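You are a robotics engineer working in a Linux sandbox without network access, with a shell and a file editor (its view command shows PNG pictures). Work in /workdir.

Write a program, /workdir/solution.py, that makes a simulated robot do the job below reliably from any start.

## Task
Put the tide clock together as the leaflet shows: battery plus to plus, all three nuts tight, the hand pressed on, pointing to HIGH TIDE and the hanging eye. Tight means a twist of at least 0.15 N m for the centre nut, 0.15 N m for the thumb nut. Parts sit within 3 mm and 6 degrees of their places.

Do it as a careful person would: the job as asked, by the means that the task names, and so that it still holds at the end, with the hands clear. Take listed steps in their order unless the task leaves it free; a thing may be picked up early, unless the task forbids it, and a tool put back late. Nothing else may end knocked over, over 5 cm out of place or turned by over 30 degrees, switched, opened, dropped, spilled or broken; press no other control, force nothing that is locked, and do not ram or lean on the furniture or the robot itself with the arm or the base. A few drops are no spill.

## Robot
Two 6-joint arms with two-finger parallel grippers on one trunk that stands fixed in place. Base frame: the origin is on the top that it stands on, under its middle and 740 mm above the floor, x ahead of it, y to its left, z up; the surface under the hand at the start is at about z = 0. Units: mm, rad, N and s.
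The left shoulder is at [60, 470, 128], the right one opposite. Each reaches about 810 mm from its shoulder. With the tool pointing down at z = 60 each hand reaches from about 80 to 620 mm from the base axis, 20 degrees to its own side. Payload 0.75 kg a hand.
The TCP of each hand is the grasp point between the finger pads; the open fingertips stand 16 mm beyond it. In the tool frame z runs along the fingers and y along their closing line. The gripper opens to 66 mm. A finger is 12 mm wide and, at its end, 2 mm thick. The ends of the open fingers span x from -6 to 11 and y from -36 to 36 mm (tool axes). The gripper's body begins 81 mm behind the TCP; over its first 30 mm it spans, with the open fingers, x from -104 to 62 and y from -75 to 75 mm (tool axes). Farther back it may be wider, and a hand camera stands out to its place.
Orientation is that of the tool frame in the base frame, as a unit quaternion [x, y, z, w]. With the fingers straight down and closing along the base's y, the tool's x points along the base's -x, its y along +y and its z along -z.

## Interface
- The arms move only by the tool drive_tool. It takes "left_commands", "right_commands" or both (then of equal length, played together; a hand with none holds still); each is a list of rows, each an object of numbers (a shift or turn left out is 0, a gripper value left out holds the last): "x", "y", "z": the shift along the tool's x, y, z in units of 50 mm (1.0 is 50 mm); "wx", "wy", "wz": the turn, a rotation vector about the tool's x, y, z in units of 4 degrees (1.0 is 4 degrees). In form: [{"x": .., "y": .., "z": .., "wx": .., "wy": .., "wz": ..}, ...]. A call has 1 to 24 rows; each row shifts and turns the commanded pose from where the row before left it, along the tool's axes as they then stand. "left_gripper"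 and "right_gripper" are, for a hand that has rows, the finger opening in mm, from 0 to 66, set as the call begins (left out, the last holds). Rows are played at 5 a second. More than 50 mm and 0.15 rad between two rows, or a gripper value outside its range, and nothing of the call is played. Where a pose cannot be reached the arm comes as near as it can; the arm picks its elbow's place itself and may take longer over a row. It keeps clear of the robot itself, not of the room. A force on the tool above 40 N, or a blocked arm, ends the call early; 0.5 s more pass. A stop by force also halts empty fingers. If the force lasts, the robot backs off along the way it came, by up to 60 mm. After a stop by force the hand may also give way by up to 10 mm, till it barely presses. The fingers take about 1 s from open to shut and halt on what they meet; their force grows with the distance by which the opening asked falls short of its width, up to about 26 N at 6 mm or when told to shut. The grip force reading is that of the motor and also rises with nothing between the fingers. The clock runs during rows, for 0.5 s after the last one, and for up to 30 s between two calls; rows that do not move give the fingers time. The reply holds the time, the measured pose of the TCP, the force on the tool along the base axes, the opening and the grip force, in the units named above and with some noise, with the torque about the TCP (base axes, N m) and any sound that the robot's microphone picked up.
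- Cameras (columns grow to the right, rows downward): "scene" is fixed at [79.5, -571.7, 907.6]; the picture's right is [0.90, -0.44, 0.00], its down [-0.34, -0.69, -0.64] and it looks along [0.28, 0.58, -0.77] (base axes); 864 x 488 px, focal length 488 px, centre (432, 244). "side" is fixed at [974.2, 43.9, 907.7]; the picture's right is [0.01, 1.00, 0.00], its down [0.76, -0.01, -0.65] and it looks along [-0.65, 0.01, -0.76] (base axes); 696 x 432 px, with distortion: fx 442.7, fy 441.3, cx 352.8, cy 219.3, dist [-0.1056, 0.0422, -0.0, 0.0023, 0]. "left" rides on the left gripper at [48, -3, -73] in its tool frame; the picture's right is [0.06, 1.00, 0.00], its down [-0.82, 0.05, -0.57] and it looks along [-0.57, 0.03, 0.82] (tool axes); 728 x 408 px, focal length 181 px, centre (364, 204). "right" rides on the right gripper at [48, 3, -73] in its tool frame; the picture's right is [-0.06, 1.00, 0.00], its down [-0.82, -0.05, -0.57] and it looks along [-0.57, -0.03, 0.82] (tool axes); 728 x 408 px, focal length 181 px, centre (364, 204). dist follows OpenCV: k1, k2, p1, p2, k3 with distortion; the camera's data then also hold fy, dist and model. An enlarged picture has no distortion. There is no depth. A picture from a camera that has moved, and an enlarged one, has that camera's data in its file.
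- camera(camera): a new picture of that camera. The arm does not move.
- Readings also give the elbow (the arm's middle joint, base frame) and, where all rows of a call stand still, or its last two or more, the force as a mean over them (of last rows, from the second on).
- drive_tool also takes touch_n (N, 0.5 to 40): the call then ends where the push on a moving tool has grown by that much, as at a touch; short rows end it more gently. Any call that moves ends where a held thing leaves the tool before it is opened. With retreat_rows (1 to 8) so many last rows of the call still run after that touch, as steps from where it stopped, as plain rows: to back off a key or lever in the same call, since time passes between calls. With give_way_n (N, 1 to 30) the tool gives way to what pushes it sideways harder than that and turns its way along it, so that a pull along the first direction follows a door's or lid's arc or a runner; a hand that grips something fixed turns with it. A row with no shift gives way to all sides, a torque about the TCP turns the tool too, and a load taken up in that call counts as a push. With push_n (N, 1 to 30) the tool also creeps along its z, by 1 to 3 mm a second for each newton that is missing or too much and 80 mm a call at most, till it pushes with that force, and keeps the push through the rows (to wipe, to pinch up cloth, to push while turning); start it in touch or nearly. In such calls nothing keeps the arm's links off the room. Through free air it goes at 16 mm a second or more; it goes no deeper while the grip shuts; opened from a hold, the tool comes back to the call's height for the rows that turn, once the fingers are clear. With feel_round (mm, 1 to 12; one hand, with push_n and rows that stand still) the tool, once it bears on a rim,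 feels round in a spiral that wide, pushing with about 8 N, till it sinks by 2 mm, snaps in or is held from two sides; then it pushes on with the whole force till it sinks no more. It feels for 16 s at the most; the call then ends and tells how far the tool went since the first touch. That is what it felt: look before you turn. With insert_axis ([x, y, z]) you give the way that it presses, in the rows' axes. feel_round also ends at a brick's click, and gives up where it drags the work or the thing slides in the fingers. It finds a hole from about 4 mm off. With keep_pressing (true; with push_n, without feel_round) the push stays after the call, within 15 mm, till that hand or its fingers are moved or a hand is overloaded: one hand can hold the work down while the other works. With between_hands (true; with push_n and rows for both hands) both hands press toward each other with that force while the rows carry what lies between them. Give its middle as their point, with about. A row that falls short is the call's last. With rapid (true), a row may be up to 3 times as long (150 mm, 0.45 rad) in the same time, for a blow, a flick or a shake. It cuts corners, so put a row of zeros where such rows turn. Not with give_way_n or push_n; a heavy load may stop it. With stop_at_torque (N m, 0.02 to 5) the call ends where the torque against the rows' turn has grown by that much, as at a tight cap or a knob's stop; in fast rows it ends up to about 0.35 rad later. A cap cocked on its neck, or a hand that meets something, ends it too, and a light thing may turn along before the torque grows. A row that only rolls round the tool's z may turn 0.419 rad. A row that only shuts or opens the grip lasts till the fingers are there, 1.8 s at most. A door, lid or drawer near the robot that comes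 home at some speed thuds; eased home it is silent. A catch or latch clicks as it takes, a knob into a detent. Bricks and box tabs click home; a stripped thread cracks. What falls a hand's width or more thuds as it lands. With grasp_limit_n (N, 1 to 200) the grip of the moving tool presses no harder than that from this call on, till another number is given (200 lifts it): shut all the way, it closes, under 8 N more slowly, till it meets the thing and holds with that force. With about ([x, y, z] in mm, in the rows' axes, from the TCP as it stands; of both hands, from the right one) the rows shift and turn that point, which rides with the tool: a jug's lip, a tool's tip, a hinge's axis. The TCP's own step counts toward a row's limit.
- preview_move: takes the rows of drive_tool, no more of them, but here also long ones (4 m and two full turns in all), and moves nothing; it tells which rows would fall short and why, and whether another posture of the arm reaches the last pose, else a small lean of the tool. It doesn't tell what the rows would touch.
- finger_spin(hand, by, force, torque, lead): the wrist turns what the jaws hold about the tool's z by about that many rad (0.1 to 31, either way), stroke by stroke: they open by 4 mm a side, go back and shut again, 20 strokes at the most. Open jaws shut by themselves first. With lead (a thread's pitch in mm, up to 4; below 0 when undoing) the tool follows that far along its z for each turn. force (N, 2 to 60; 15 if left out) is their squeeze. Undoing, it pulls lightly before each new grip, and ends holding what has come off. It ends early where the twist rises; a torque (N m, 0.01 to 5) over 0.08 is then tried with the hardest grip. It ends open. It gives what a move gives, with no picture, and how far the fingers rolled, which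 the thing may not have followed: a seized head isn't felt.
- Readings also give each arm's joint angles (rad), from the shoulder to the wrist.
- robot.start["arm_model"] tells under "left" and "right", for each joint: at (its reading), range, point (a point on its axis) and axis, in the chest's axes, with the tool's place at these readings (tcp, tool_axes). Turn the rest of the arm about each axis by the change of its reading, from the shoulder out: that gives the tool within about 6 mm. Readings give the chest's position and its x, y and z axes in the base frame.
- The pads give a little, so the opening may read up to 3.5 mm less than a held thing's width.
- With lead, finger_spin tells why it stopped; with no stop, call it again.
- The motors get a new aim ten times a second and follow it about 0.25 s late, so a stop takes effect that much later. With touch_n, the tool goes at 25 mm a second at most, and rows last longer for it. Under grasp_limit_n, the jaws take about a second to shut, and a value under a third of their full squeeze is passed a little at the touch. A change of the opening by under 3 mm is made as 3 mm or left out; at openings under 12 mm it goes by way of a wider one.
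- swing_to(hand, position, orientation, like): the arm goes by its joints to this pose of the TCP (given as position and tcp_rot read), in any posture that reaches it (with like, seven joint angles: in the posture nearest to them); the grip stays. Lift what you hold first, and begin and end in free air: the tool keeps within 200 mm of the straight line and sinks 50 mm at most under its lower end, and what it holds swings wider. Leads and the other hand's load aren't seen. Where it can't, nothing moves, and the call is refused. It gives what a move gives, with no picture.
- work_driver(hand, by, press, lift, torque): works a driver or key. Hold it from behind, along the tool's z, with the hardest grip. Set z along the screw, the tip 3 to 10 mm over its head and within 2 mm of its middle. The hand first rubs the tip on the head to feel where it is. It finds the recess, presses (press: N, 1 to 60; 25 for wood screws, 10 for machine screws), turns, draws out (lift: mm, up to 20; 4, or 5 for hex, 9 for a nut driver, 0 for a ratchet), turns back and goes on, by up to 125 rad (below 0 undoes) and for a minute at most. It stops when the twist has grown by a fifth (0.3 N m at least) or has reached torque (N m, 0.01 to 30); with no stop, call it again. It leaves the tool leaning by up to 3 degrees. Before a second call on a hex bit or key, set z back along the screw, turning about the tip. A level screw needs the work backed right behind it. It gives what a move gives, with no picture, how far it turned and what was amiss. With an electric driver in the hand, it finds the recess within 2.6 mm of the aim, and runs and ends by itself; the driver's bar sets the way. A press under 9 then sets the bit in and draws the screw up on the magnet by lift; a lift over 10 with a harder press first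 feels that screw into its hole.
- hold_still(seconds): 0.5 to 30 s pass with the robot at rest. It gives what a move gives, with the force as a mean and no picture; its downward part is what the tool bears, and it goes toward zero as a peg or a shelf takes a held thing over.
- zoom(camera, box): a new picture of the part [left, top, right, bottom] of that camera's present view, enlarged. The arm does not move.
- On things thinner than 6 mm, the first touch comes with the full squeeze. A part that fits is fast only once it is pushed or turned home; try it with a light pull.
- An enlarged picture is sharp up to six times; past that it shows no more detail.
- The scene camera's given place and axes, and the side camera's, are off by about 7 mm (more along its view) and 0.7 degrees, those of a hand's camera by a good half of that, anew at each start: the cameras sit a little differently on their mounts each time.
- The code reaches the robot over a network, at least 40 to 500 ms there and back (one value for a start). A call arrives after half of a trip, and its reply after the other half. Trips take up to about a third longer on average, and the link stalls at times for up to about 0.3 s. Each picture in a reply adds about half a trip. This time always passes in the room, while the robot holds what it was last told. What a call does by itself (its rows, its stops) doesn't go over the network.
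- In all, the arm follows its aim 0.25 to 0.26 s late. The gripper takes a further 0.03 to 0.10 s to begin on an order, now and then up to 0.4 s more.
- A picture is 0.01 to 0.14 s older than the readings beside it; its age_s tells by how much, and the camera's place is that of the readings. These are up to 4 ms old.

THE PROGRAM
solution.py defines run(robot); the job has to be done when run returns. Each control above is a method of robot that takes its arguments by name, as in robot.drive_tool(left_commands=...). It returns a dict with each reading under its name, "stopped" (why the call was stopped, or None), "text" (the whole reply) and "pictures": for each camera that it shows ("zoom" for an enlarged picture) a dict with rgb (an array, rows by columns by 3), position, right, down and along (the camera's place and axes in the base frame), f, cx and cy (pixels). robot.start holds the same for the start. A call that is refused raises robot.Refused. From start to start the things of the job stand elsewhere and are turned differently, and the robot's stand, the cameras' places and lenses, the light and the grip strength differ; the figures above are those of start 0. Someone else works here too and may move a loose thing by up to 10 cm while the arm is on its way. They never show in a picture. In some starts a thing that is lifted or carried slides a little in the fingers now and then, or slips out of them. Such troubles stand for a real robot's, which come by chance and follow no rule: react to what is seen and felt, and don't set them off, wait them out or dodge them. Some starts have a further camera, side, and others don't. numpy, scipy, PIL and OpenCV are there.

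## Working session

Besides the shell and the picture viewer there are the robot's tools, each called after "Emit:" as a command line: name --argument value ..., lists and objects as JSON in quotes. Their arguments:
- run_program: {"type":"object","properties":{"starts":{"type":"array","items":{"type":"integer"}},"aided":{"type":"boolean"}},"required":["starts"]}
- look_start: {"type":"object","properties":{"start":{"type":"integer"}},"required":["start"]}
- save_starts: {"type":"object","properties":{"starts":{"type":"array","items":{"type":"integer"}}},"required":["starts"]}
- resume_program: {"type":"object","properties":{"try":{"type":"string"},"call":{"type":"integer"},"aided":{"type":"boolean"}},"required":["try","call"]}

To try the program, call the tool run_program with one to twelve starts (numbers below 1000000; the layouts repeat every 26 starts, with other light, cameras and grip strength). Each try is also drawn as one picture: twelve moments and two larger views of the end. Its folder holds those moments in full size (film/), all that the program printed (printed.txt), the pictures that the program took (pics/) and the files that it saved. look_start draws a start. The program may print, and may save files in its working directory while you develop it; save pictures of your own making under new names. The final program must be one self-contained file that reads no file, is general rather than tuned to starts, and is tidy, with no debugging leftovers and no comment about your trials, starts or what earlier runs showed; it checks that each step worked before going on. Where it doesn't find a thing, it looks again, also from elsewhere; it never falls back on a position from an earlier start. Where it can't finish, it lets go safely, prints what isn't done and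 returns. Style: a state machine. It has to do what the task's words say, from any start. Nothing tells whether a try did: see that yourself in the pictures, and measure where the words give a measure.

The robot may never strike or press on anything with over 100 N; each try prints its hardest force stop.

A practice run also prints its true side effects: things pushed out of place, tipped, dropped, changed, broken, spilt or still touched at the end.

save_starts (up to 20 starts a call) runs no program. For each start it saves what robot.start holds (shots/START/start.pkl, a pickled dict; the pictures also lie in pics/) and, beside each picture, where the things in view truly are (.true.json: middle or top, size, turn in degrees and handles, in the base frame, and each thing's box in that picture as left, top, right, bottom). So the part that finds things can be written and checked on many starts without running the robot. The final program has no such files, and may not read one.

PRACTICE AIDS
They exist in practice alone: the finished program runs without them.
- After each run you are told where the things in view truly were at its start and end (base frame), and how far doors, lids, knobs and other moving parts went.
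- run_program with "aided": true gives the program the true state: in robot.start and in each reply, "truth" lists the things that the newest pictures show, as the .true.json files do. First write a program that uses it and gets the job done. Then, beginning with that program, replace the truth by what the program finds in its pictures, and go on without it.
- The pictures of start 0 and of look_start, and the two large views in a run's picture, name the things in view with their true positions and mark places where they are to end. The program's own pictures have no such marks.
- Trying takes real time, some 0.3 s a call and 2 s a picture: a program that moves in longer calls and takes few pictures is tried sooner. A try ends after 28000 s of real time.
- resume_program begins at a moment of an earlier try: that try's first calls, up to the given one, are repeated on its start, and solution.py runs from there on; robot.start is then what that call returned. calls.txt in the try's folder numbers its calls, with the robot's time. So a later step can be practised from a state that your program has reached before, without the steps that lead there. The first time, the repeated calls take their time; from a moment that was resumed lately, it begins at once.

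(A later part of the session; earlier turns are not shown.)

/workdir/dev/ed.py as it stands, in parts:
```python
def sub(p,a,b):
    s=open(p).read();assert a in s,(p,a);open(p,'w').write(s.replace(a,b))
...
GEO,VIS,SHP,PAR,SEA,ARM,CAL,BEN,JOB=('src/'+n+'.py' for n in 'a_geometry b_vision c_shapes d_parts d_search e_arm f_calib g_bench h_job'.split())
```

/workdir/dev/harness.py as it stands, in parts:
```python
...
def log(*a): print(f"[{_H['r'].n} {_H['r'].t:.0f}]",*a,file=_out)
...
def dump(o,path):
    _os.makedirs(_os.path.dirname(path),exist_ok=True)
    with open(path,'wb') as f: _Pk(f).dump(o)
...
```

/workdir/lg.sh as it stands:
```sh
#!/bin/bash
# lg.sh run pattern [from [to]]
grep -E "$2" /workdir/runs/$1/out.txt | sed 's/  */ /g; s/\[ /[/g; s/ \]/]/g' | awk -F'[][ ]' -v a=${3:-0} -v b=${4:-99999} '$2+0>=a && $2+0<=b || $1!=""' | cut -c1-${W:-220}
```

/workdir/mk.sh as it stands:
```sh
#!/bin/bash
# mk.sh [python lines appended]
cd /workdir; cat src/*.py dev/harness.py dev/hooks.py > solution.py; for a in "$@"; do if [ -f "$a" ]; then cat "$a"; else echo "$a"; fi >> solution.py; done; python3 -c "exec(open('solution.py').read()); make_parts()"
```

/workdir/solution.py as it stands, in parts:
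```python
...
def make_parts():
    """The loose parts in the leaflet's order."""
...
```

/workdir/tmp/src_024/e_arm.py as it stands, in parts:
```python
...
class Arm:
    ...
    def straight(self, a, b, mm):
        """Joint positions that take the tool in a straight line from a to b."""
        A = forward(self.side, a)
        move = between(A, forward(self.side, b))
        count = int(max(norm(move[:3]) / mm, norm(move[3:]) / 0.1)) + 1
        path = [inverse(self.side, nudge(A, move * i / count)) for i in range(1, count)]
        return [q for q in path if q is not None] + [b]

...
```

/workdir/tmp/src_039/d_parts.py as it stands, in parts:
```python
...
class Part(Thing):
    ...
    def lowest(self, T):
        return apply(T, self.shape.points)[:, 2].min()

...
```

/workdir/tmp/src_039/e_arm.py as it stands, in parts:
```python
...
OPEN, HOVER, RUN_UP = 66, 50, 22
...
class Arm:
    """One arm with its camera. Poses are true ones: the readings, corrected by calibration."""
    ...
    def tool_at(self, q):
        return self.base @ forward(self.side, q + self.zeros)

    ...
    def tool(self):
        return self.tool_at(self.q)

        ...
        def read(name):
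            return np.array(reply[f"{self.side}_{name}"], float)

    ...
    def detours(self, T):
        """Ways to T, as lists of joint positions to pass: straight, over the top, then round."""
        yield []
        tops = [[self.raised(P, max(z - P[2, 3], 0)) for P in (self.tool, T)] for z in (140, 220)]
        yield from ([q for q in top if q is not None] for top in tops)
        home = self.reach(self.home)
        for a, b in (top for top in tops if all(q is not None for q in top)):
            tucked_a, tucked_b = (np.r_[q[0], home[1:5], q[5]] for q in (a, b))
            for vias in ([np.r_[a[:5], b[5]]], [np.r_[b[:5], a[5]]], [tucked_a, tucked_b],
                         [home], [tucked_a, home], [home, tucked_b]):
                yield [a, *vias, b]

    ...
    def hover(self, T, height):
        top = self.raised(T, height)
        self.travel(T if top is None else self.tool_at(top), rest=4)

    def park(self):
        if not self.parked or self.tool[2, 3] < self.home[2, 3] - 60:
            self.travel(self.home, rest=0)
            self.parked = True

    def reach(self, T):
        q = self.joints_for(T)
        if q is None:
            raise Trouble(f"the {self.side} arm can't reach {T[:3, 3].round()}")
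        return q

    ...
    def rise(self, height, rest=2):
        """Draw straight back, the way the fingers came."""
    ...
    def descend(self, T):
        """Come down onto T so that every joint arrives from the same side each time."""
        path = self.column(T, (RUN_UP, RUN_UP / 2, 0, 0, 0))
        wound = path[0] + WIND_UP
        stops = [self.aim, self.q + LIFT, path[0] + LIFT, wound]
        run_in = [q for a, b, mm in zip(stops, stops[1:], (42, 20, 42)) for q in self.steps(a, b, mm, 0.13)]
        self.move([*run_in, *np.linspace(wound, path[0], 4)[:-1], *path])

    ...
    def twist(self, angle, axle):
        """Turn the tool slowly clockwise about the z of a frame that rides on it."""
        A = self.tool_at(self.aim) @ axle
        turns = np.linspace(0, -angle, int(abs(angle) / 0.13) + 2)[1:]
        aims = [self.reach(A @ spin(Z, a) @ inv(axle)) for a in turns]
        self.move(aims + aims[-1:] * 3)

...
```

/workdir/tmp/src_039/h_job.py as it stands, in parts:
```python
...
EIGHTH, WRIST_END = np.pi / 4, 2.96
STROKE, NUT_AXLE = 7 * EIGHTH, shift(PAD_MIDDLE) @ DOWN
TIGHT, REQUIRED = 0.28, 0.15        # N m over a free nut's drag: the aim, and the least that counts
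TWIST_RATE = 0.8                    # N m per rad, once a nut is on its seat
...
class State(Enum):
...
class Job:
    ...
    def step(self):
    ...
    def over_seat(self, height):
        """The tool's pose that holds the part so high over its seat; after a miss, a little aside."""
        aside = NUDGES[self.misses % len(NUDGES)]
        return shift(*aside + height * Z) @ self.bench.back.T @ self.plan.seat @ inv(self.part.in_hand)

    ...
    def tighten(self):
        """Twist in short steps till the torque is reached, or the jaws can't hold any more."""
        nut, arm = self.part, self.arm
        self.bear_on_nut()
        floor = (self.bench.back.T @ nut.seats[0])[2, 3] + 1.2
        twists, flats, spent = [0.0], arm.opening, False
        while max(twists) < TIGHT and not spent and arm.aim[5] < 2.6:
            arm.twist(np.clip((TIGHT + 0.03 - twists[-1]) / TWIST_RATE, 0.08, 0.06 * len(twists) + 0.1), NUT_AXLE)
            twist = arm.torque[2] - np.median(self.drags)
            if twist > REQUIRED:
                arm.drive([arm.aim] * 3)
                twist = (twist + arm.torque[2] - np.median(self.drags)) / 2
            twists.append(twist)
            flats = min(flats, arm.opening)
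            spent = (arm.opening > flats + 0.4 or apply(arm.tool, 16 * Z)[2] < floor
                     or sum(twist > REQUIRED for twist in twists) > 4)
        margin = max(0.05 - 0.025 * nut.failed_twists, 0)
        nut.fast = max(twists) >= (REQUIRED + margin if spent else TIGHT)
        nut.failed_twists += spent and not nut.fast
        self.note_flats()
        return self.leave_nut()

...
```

```bash
cd /workdir; cat dev/ed.py; cat > tmp/e1.py <<'E'
exec(open('/workdir/dev/ed.py').read())
sub(JOB,'''        while max(twists) < TIGHT and not spent and arm.aim[5] < 2.6:
            arm.twist(np.clip((TIGHT + 0.03 - twists[-1]) / TWIST_RATE, 0.08, 0.06 * len(twists) + 0.1), NUT_AXLE)
''','''        while max(twists) < TIGHT and not spent and arm.aim[5] < WRIST_END - 0.4:
            longest = min(0.1 + 0.06 * len(twists), 0.4)
            arm.twist(np.clip((TIGHT + 0.03 - twists[-1]) / TWIST_RATE, 0.08, longest), NUT_AXLE)
''')
sub(ARM,'''        """Ways to T, as lists of joint positions to pass: straight, over the top, then round."""
        yield []
''','''        """Ways to T, as lists of joint positions to pass: straight, over the top, then round.

        Far out, the shoulder can't lift a load till the forearm is up and the hand hangs straight.
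        """
        if self.held and self.q[1] > max(self.reach(T)[1] + 0.2, 0.7):
            yield [np.r_[self.q[:2], 0.42, 0, np.pi - 0.42 - self.q[1], self.q[5]]]
        yield []
''')
E
python3 tmp/e1.py
cat > dev/x_park.py <<'E'
def EXPERIMENT(job):
    b=job.bench
    while job.state is not State.CHOOSE: job.step()
    job.part=[p for p in b.parts if p.name=='rim'][0];job.state=State.LOCATE
    for _ in range(12):
        if job.state is State.ALIGN: break
        log('=====',job.state.name);job.step()
        if job.state is State.CHOOSE: job.state=State.LOCATE
    arm=job.arm;dump(job,f'ck/{_H["r"].n}_ALIGN_rim.pkl')
    old=Arm.drive
    def say(tag): log('X',tag,'aim',arm.aim,'q',arm.q,'tool',arm.tool[:3,3],'want',arm.tool_at(arm.aim)[:3,3],'low',round(arm.held.lowest(arm.tool@arm.held.in_hand)),'F',arm.force)
    for first in (8,11,99):
        try:
            arm.descend(job.over_seat(job.part.entry+20));say('down')
            arm.rise(np.clip(150-arm.tool[2,3],10,HOVER));say('risen')
            def drive(a,aims,opening=None):
                log('X rows',len(aims))
                for part in (aims[:first],aims[first:]):
                    if len(part):
                        r=old(a,part,opening);say(f'first {first} {r}')
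                        if r: return r
            Arm.drive=drive
            try: arm.park()
            finally: Arm.drive=old
            if first<99: arm.hover(job.over_seat(job.part.entry),HOVER)
        except Exception as e: log('X EXC',e)
    job.state=State.END
E
./mk.sh dev/x_park.py
```

```text
def sub(p,a,b):
    s=open(p).read();assert a in s,(p,a);open(p,'w').write(s.replace(a,b))
def cut(p,a,b,new):
    s=open(p).read();i=s.index(a);j=s.index(b,i) if b else len(s);open(p,'w').write(s[:i]+new+s[j:])
GEO,VIS,SHP,PAR,SEA,ARM,CAL,BEN,JOB=('src/'+n+'.py' for n in 'a_geometry b_vision c_shapes d_parts d_search e_arm f_calib g_bench h_job'.split())
```

Emit:
run_program --starts '[49,1000,45,21]' --aided true

```text
start 49: the program ran to its end; ended at 274 s after 102 calls; force stops 0; side effects: clock rim is still touched; picture: runs/040_start49/film.png
truly, at the start (base frame, mm): tide clock back middle [346.0, 105.0, 35.0], turned -83.0 degrees; clock movement middle [222.0, 484.0, 33.0], turned 25.0 degrees; tide dial middle [385.0, 340.0, 26.0], turned -90.0 degrees; porthole rim middle [365.0, -208.0, 27.0], turned -78.0 degrees; battery middle [234.0, 319.0, 15.0], turned 101.0 degrees; centre nut middle [129.0, 34.0, 6.0], turned -65.0 degrees; clock hand middle [456.0, 297.0, 14.0], turned -103.0 degrees; thumb nut middle [240.0, -251.0, 15.0], turned -151.0 degrees; thumb nut middle [110.0, -132.0, 7.0], turned -167.0 degrees; porthole board middle [335.0, -160.0, 4.0], turned -90.0 degrees; tide clock leaflet middle [599.0, 75.0, 133.0], turned -91.0 degrees; movement board middle [335.0, 360.0, 10.0], turned -90.0 degrees
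truly, at the end (base frame, mm): tide clock back middle [346.0, 105.0, 35.0], turned -83.0 degrees; clock movement middle [222.0, 484.0, 33.0], turned 25.0 degrees; tide dial middle [385.0, 340.0, 26.0], turned -90.0 degrees; porthole rim middle [304.0, -424.0, 221.0], turned -125.0 degrees; battery middle [234.0, 319.0, 15.0], turned 101.0 degrees; centre nut middle [129.0, 34.0, 6.0], turned -65.0 degrees; clock hand middle [456.0, 297.0, 14.0], turned -103.0 degrees; thumb nut middle [240.0, -251.0, 15.0], turned -151.0 degrees; thumb nut middle [110.0, -132.0, 7.0], turned -167.0 degrees; movement board middle [335.0, 360.0, 10.0], turned -90.0 degrees; porthole board middle [335.0, -160.0, 4.0], turned -90.0 degrees
calls 102 t 274 END rim

start 1000: the program ran to its end; ended at 269 s after 100 calls; force stops 0; side effects: clock rim is still touched; picture: runs/040_start1000/film.png
truly, at the start (base frame, mm): tide clock back middle [341.0, 116.0, 35.0], turned -87.0 degrees; clock movement middle [273.0, 461.0, 33.0], turned 26.0 degrees; tide dial middle [385.0, 340.0, 26.0], turned -90.0 degrees; porthole rim middle [339.0, -175.0, 27.0], turned -88.0 degrees; battery middle [136.0, 286.0, 7.0], turned -64.0 degrees; centre nut middle [106.0, 36.0, 6.0], turned 38.0 degrees; clock hand middle [413.0, 488.0, 14.0], turned 34.0 degrees; thumb nut middle [548.0, -161.0, 7.0], turned 130.0 degrees; thumb nut middle [250.0, -272.0, 15.0], turned -180.0 degrees; movement board middle [335.0, 360.0, 10.0], turned -90.0 degrees; porthole board middle [294.0, -177.0, 4.0], turned -88.0 degrees; tide clock leaflet middle [593.0, 95.0, 133.0], turned -90.0 degrees
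truly, at the end (base frame, mm): tide clock back middle [341.0, 116.0, 35.0], turned -87.0 degrees; clock movement middle [273.0, 461.0, 33.0], turned 26.0 degrees; tide dial middle [385.0, 340.0, 26.0], turned -90.0 degrees; porthole rim middle [307.0, -422.0, 220.0], turned -124.0 degrees; battery middle [136.0, 286.0, 7.0], turned -64.0 degrees; centre nut middle [106.0, 36.0, 6.0], turned 38.0 degrees; clock hand middle [413.0, 488.0, 14.0], turned 34.0 degrees; thumb nut middle [548.0, -161.0, 7.0], turned 130.0 degrees; thumb nut middle [250.0, -272.0, 15.0], turned -180.0 degrees; movement board middle [335.0, 360.0, 10.0], turned -90.0 degrees; porthole board middle [294.0, -177.0, 4.0], turned -88.0 degrees
calls 100 t 269 END rim

start 45: the program ran to its end; ended at 291 s after 102 calls; force stops 0; side effects: clock rim is still touched; picture: runs/040_start45/film.png
truly, at the start (base frame, mm): tide clock back middle [351.0, 118.0, 35.0], turned -82.0 degrees; clock movement middle [214.0, 521.0, 33.0], turned 94.0 degrees; tide dial middle [358.0, 375.0, 26.0], turned -88.0 degrees; porthole rim middle [374.0, -129.0, 27.0], turned 74.0 degrees; battery middle [354.0, 292.0, 15.0], turned 138.0 degrees; centre nut middle [137.0, 37.0, 6.0], turned 26.0 degrees; clock hand middle [325.0, 513.0, 14.0], turned 33.0 degrees; thumb nut middle [88.0, -107.0, 7.0], turned 145.0 degrees; thumb nut middle [230.0, -170.0, 15.0], turned -97.0 degrees; movement board middle [307.0, 393.0, 10.0], turned -88.0 degrees; porthole board middle [341.0, -153.0, 4.0], turned -92.0 degrees
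truly, at the end (base frame, mm): tide clock back middle [351.0, 118.0, 35.0], turned -82.0 degrees; clock movement middle [214.0, 521.0, 33.0], turned 94.0 degrees; tide dial middle [358.0, 375.0, 26.0], turned -88.0 degrees; porthole rim middle [322.0, -512.0, 215.0], turned -4.0 degrees; battery middle [354.0, 292.0, 15.0], turned 138.0 degrees; centre nut middle [137.0, 37.0, 6.0], turned 26.0 degrees; clock hand middle [325.0, 513.0, 14.0], turned 33.0 degrees; thumb nut middle [88.0, -107.0, 7.0], turned 145.0 degrees; thumb nut middle [230.0, -170.0, 15.0], turned -97.0 degrees; movement board middle [307.0, 393.0, 10.0], turned -88.0 degrees; porthole board middle [341.0, -153.0, 4.0], turned -92.0 degrees
calls 102 t 291 END rim

start 21: the program ran to its end; ended at 299 s after 122 calls; force stops 0; side effects: none; picture: runs/040_start21/film.png
truly, at the start (base frame, mm): tide clock back middle [326.0, 90.0, 35.0], turned -94.0 degrees; clock movement middle [409.0, 258.0, 33.0], turned -48.0 degrees; tide dial middle [395.0, 360.0, 26.0], turned -91.0 degrees; porthole rim middle [338.0, -184.0, 27.0], turned -78.0 degrees; battery middle [142.0, 273.0, 7.0], turned 174.0 degrees; centre nut middle [190.0, -71.0, 10.0], turned -51.0 degrees; clock hand middle [270.0, 456.0, 14.0], turned -127.0 degrees; thumb nut middle [402.0, -93.0, 15.0], turned 92.0 degrees; thumb nut middle [210.0, -222.0, 15.0], turned 8.0 degrees; movement board middle [345.0, 381.0, 10.0], turned -91.0 degrees; porthole board middle [294.0, -193.0, 4.0], turned -78.0 degrees; toy piano key C5 middle [832.0, -399.0, 119.0], slid to -0.0 (shut 0.0, open 8.0)
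truly, at the end (base frame, mm): tide clock back middle [327.0, 90.0, 35.0], turned -97.0 degrees; clock movement middle [409.0, 258.0, 33.0], turned -48.0 degrees; tide dial middle [395.0, 360.0, 26.0], turned -91.0 degrees; porthole rim middle [288.0, -2.0, 30.0], turned -75.0 degrees; battery middle [142.0, 273.0, 7.0], turned 174.0 degrees; centre nut middle [190.0, -71.0, 10.0], turned -51.0 degrees; clock hand middle [270.0, 456.0, 14.0], turned -127.0 degrees; thumb nut middle [402.0, -93.0, 15.0], turned 92.0 degrees; thumb nut middle [210.0, -222.0, 15.0], turned 8.0 degrees; porthole board middle [294.0, -193.0, 4.0], turned -78.0 degrees; tide clock leaflet middle [600.0, 100.0, 133.0], turned -90.0 degrees; movement board middle [345.0, 381.0, 10.0], turned -91.0 degrees
truly, parts that move: toy piano key C5 slides from 0 (shut) to 8 (open) mm: -0 at the start, -0 to -0 on the way, -0 at the end
CARRY: the right arm was stopped: stopped in row 13 (right hand): the held thing left the tool; t
PICK: the left arm was stopped: stopped in row 9 (left hand): the held thing left the tool; the 
calls 122 t 299 END rim
```

```bash
cd /workdir; for s in 49 1000 45 21; do echo == $s; W=230 ./lg.sh 040_start$s 'X |plan|TROUBLE|<'; done
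```

```text
== 49
[78 208] plan rim direct 2.57 right lean 20 19.5 [340.1 110.1 18. 8. 0.]
[86 226] load rim 0.86 change [-1.62 -3.91 -1.63 -1.34 -1.11 4.95] vs plan [-0.8 0.16 -0.22 -0.04 0.21 -4.76] w 3.5
[88 231] load rim 0.85 change [-0.04 -0.15 -0.1 -0.13 -0.07 0.09] vs plan [-0.79 0.17 -0.27 0.07 0.24 -4.89] w 3.5
[90 236] X down aim [1.06 0.78 0.83 -0.09 1.19 0.33] q [1.06 0.8 0.82 -0.09 1.2 0.33] tool [377.96 70.34 92.16] want [379.33 71.1 101.89] low 49 F [0.3 0.9 -1.3]
[91 238] X risen aim [1.06 0.77 0.62 -0.08 1.38 0.3] q [1.06 0.8 0.64 -0.08 1.38 0.29] tool [379.2 66.56 143.66] want [381.21 68.59 168.69] low 100 F [-4.1 -6.5 -6.7]
[91 238] X rows 19
[92 241] X first 8 None aim [0.72 0.4 0.87 -0. 1.83 0.2] q [0.73 0.47 0.84 -0.01 1.85 0.21] tool [420.81 -146.59 244.51] want [416.14 -154.67 270.45] low 184 F [7.3 6.5 -0.9]
[93 244] X first 8 None aim [-0.02 -0.4 1.89 -0.01 1.6 -0.01] q [-0.02 -0.37 1.89 -0.01 1.61 -0.01] tool [318.71 -469.58 244.48] want [316.89 -469.94 251.76] low 185 F [4.2 0. -1.2]
[95 252] X down aim [1.06 0.78 0.83 -0.09 1.19 0.33] q [1.06 0.79 0.83 -0.09 1.19 0.33] tool [377.6 69.17 89.17] want [379.33 71.1 101.89] low 45 F [0.3 2.3 -2.]
[96 254] X risen aim [1.06 0.77 0.64 -0.08 1.36 0.3] q [1.06 0.8 0.66 -0.08 1.36 0.3] tool [378.44 66.09 139.07] want [380.94 67.55 165.66] low 95 F [-3.6 -6.7 -6.3]
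[96 254] X rows 19
[97 257] X first 11 None aim [0.52 0.18 1.15 -0. 1.77 0.15] q [0.53 0.24 1.14 -0.01 1.78 0.15] tool [430.53 -252.03 264.97] want [425.3 -258.08 284.78] low 205 F [6.5 4.1 -0.1]
[98 259] X first 11 None aim [-0.02 -0.4 1.89 -0.01 1.6 -0.01] q [-0.02 -0.36 1.89 -0.01 1.61 -0.] tool [320.61 -469.17 243.88] want [316.89 -469.94 251.76] low 184 F [3.6 0.8 -1.6]
[100 268] X down aim [1.06 0.78 0.83 -0.09 1.19 0.33] q [1.07 0.79 0.84 -0.09 1.18 0.33] tool [377.41 68.96 90.36] want [379.33 71.1 101.89] low 47 F [0.2 1.9 -1.8]
[101 270] X risen aim [1.06 0.76 0.65 -0.08 1.35 0.3] q [1.06 0.79 0.69 -0.09 1.34 0.3] tool [376.76 67.17 135.56] want [380.67 67.38 166.85] low 91 F [-3.3 -5.6 -5.6]
[101 270] X rows 19
[102 274] X first 99 None aim [-0.02 -0.4 1.89 -0.01 1.6 -0.01] q [-0.01 -0.36 1.88 -0.01 1.61 -0.01] tool [322.29 -469.04 245.77] want [316.89 -469.94 251.76] low 186 F [4.1 0.5 -1.8]
== 1000
[75 198] plan rim direct 2.43 right lean 20 19.5 [338.53 118.96 18. 3. 0.]
[84 220] load rim 0.78 change [-2.18 -3.39 -1.7 -1.59 -0.66 4.27] vs plan [-0.85 0.1 -0.47 0.05 0.51 -4.39] w 3.5
[86 225] load rim 0.75 change [-0.14 -0.32 -0.38 -0.38 -0.1 0.24] vs plan [-0.85 0.2 -0.41 0.31 0.67 -4.74] w 3.8
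[88 230] X down aim [1.08 0.77 0.84 -0.08 1.16 0.46] q [1.08 0.79 0.84 -0.07 1.16 0.46] tool [370.36 77.3 91.62] want [372.03 77.97 103.3] low 48 F [0.2 1.7 -1.6]
[89 232] X risen aim [1.08 0.75 0.65 -0.07 1.33 0.44] q [1.08 0.78 0.66 -0.07 1.34 0.44] tool [371.13 74.93 149.61] want [371.62 76.51 169.67] low 107 F [-4.6 -8.9 -5.5]
[89 232] X rows 19
[90 235] X first 8 None aim [0.73 0.39 0.87 0.02 1.83 0.29] q [0.73 0.45 0.87 0.01 1.83 0.29] tool [416.89 -150.96 247.69] want [410.93 -156.72 276.07] low 184 F [7.5 6.2 0.4]
[91 238] X first 8 None aim [-0.05 -0.4 1.89 0.06 1.58 -0.03] q [-0.04 -0.36 1.89 0.05 1.58 -0.03] tool [321.62 -469.81 244.94] want [316.91 -469.81 251.73] low 185 F [3.9 0.3 -2.3]
[93 246] X down aim [1.08 0.77 0.84 -0.08 1.16 0.46] q [1.08 0.78 0.84 -0.08 1.16 0.46] tool [370.87 76.81 93.12] want [372.03 77.97 103.3] low 50 F [0.3 1.7 -2.1]
[94 248] X risen aim [1.08 0.75 0.65 -0.07 1.33 0.44] q [1.08 0.78 0.64 -0.07 1.35 0.43] tool [372. 75.2 156.45] want [372.08 75.98 171.17] low 113 F [-5.1 -10. -6.7]
[94 248] X rows 19
[95 251] X first 11 None aim [0.52 0.17 1.15 0.03 1.76 0.2] q [0.52 0.23 1.13 0.02 1.78 0.2] tool [430.33 -254.69 266.83] want [423.1 -259.8 287.28] low 204 F [5.4 2.7 -0.5]
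[96 254] X first 11 None aim [-0.05 -0.4 1.89 0.06 1.58 -0.03] q [-0.04 -0.36 1.88 0.06 1.58 -0.03] tool [322.25 -468.03 245.61] want [316.91 -469.81 251.73] low 186 F [3.8 1. -1.4]
[98 262] X down aim [1.08 0.77 0.84 -0.08 1.16 0.46] q [1.09 0.78 0.84 -0.07 1.17 0.45] tool [369.5 76.17 91.75] want [372.03 77.97 103.3] low 48 F [-0.3 0.6 -2.5]
[99 264] X risen aim [1.08 0.75 0.65 -0.07 1.34 0.44] q [1.08 0.78 0.66 -0.07 1.34 0.43] tool [370.46 74. 150.35] want [370.66 75.51 169.74] low 107 F [-5.1 -9.1 -6.7]
[99 264] X rows 19
[100 269] X first 99 None aim [-0.05 -0.4 1.89 0.06 1.58 -0.03] q [-0.04 -0.36 1.89 0.05 1.58 -0.03] tool [321.15 -469.24 245.06] want [316.91 -469.81 251.73] low 185 F [3.8 0.2 -1.7]
== 45
[77 197] plan rim direct 3.32 right lean 20 19.5 [338.82 111.81 18. -172.12 0.]
[86 244] load rim 0.76 change [2.81 4.31 -2.62 -0.2 -3.36 1.08] vs plan [5.03 -0.54 -2.39 -3.53 -0.1 0.22] w 3.5
[88 249] load rim 0.88 change [0.41 0.15 -0.74 -0.14 -0.71 -5.92] vs plan [0.2 -0.48 -0.55 -2.18 -0.06 6.03] w 3.8
[90 254] X down aim [1.12 0.83 0.73 0.18 1.3 -0.74] q [1.13 0.85 0.73 0.18 1.31 -0.74] tool [285.26 101.08 93.02] want [287.23 102.05 104.] low 49 F [1.5 1.8 -2.2]
[91 256] X risen aim [1.13 0.84 0.49 0.17 1.5 -0.71] q [1.13 0.86 0.5 0.17 1.51 -0.7] tool [283.58 98.43 153.69] want [282.6 100.3 171.41] low 110 F [-2.3 -4.9 -4.8]
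[91 256] X rows 19
[92 258] X first 8 None aim [0.78 0.47 0.85 0. 1.79 -0.49] q [0.78 0.52 0.86 0. 1.79 -0.49] tool [398.58 -125.91 214.77] want [396.91 -129.47 244.97] low 154 F [7.3 6.2 0.]
[93 261] X first 8 None aim [0.01 -0.31 1.82 0.01 1.62 -0.02] q [0.02 -0.28 1.82 0.01 1.63 -0.01] tool [319.08 -467.12 242.94] want [316.99 -469.96 252.75] low 182 F [4.7 1.1 -1.5]
[95 269] X down aim [1.12 0.83 0.73 0.18 1.3 -0.74] q [1.13 0.85 0.73 0.18 1.31 -0.73] tool [284.75 100.19 91.99] want [287.23 102.05 104.] low 47 F [0.9 2.2 -1.4]
[96 271] X risen aim [1.13 0.84 0.5 0.17 1.51 -0.7] q [1.13 0.86 0.51 0.17 1.51 -0.69] tool [282.68 96.95 150.94] want [282.29 99.51 170.35] low 107 F [-3. -9.3 -6.4]
[96 271] X rows 19
[97 274] X first 11 None aim [0.57 0.26 1.11 0.01 1.75 -0.36] q [0.57 0.3 1.13 0.01 1.74 -0.36] tool [417.38 -235.12 240.78] want [414.77 -238.06 265.43] low 180 F [6.5 3.7 -1.7]
[98 276] X first 11 None aim [0.01 -0.31 1.82 0.01 1.62 -0.02] q [0.01 -0.27 1.81 0.01 1.62 -0.03] tool [321.96 -468.88 242.66] want [316.99 -469.96 252.75] low 181 F [4.9 0.7 -0.6]
[100 284] X down aim [1.12 0.83 0.73 0.18 1.3 -0.74] q [1.13 0.84 0.74 0.18 1.3 -0.74] tool [284.26 101.11 93.55] want [287.23 102.05 104.] low 50 F [1. 1.8 -1.5]
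[101 287] X risen aim [1.13 0.82 0.51 0.17 1.49 -0.7] q [1.13 0.85 0.55 0.17 1.49 -0.7] tool [280.71 97.4 143.81] want [281.51 100.34 171.94] low 99 F [-3.2 -7.4 -6.4]
[101 287] X rows 19
[102 291] X first 99 None aim [0.01 -0.31 1.82 0.01 1.62 -0.02] q [0.03 -0.27 1.82 0.01 1.62 -0.01] tool [320.51 -464.97 242.97] want [316.99 -469.96 252.75] low 182 F [4.7 0. -2.9]
== 21
[84 209] plan rim direct 2.12 right lean -10 19.5 [319.94 90.26 18. -4.22 0.]
[94 234] load rim 0.97 change [-0.05 -1.03 -1.22 -0.61 1.41 -0.86] vs plan [-0.55 -0.24 0.2 1.16 0.1 1.68] w 2.9
[95 238] < drive_tool {'stopped': 'stopped in row 13 (right hand): the held thing left the tool'}
[95 238] TROUBLE the right arm was stopped: stopped in row 13 (right hand): the held thing left the tool; the commanded pose is now the measured one
[107 262] plan rim direct 0.27 left lean 0 19.5 [320.29 90.96 18.43 -4.66 0.]
[115 283] < drive_tool {'stopped': 'stopped in row 9 (left hand): the held thing left the tool'}
[115 283] TROUBLE the left arm was stopped: stopped in row 9 (left hand): the held thing left the tool; the commanded pose is now the measured one
[120 293] X EXC 'NoneType' object has no attribute 'lowest'
[121 296] X EXC 'NoneType' object has no attribute 'lowest'
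[122 299] X EXC 'NoneType' object has no attribute 'lowest'
```

```bash
cd /workdir; cat src/*.py > solution.py; rm -rf tmp/src_041; cp -r src tmp/src_041; awk 'length>120{print FILENAME": "FNR}' solution.py; python3 -m pyflakes solution.py 2>&1 | head; python3 - <<'E'
import ast,re,collections
s=open('/workdir/solution.py').read();t=ast.parse(s)
names=collections.Counter(re.findall(r'[A-Za-z_][A-Za-z_0-9]*',s))
for n in ast.walk(t):
    if isinstance(n,(ast.FunctionDef,ast.ClassDef)) and names[n.name]<2 and n.name.upper() not in names: print('unused',n.name)
    if isinstance(n,ast.Name) and isinstance(n.ctx,ast.Store) and names[n.id]<2: print('unused var',n.id)
    if isinstance(n,ast.Attribute) and isinstance(n.ctx,ast.Store) and names[n.attr]<2: print('unused attr',n.attr)
exec(s);make_parts();print('ok')
E
grep -n -i -E "truth|open\(|start [0-9]|trial|debug|imwrite|pickle" solution.py
```

```text
python3.13: No module named pyflakes
ok
```

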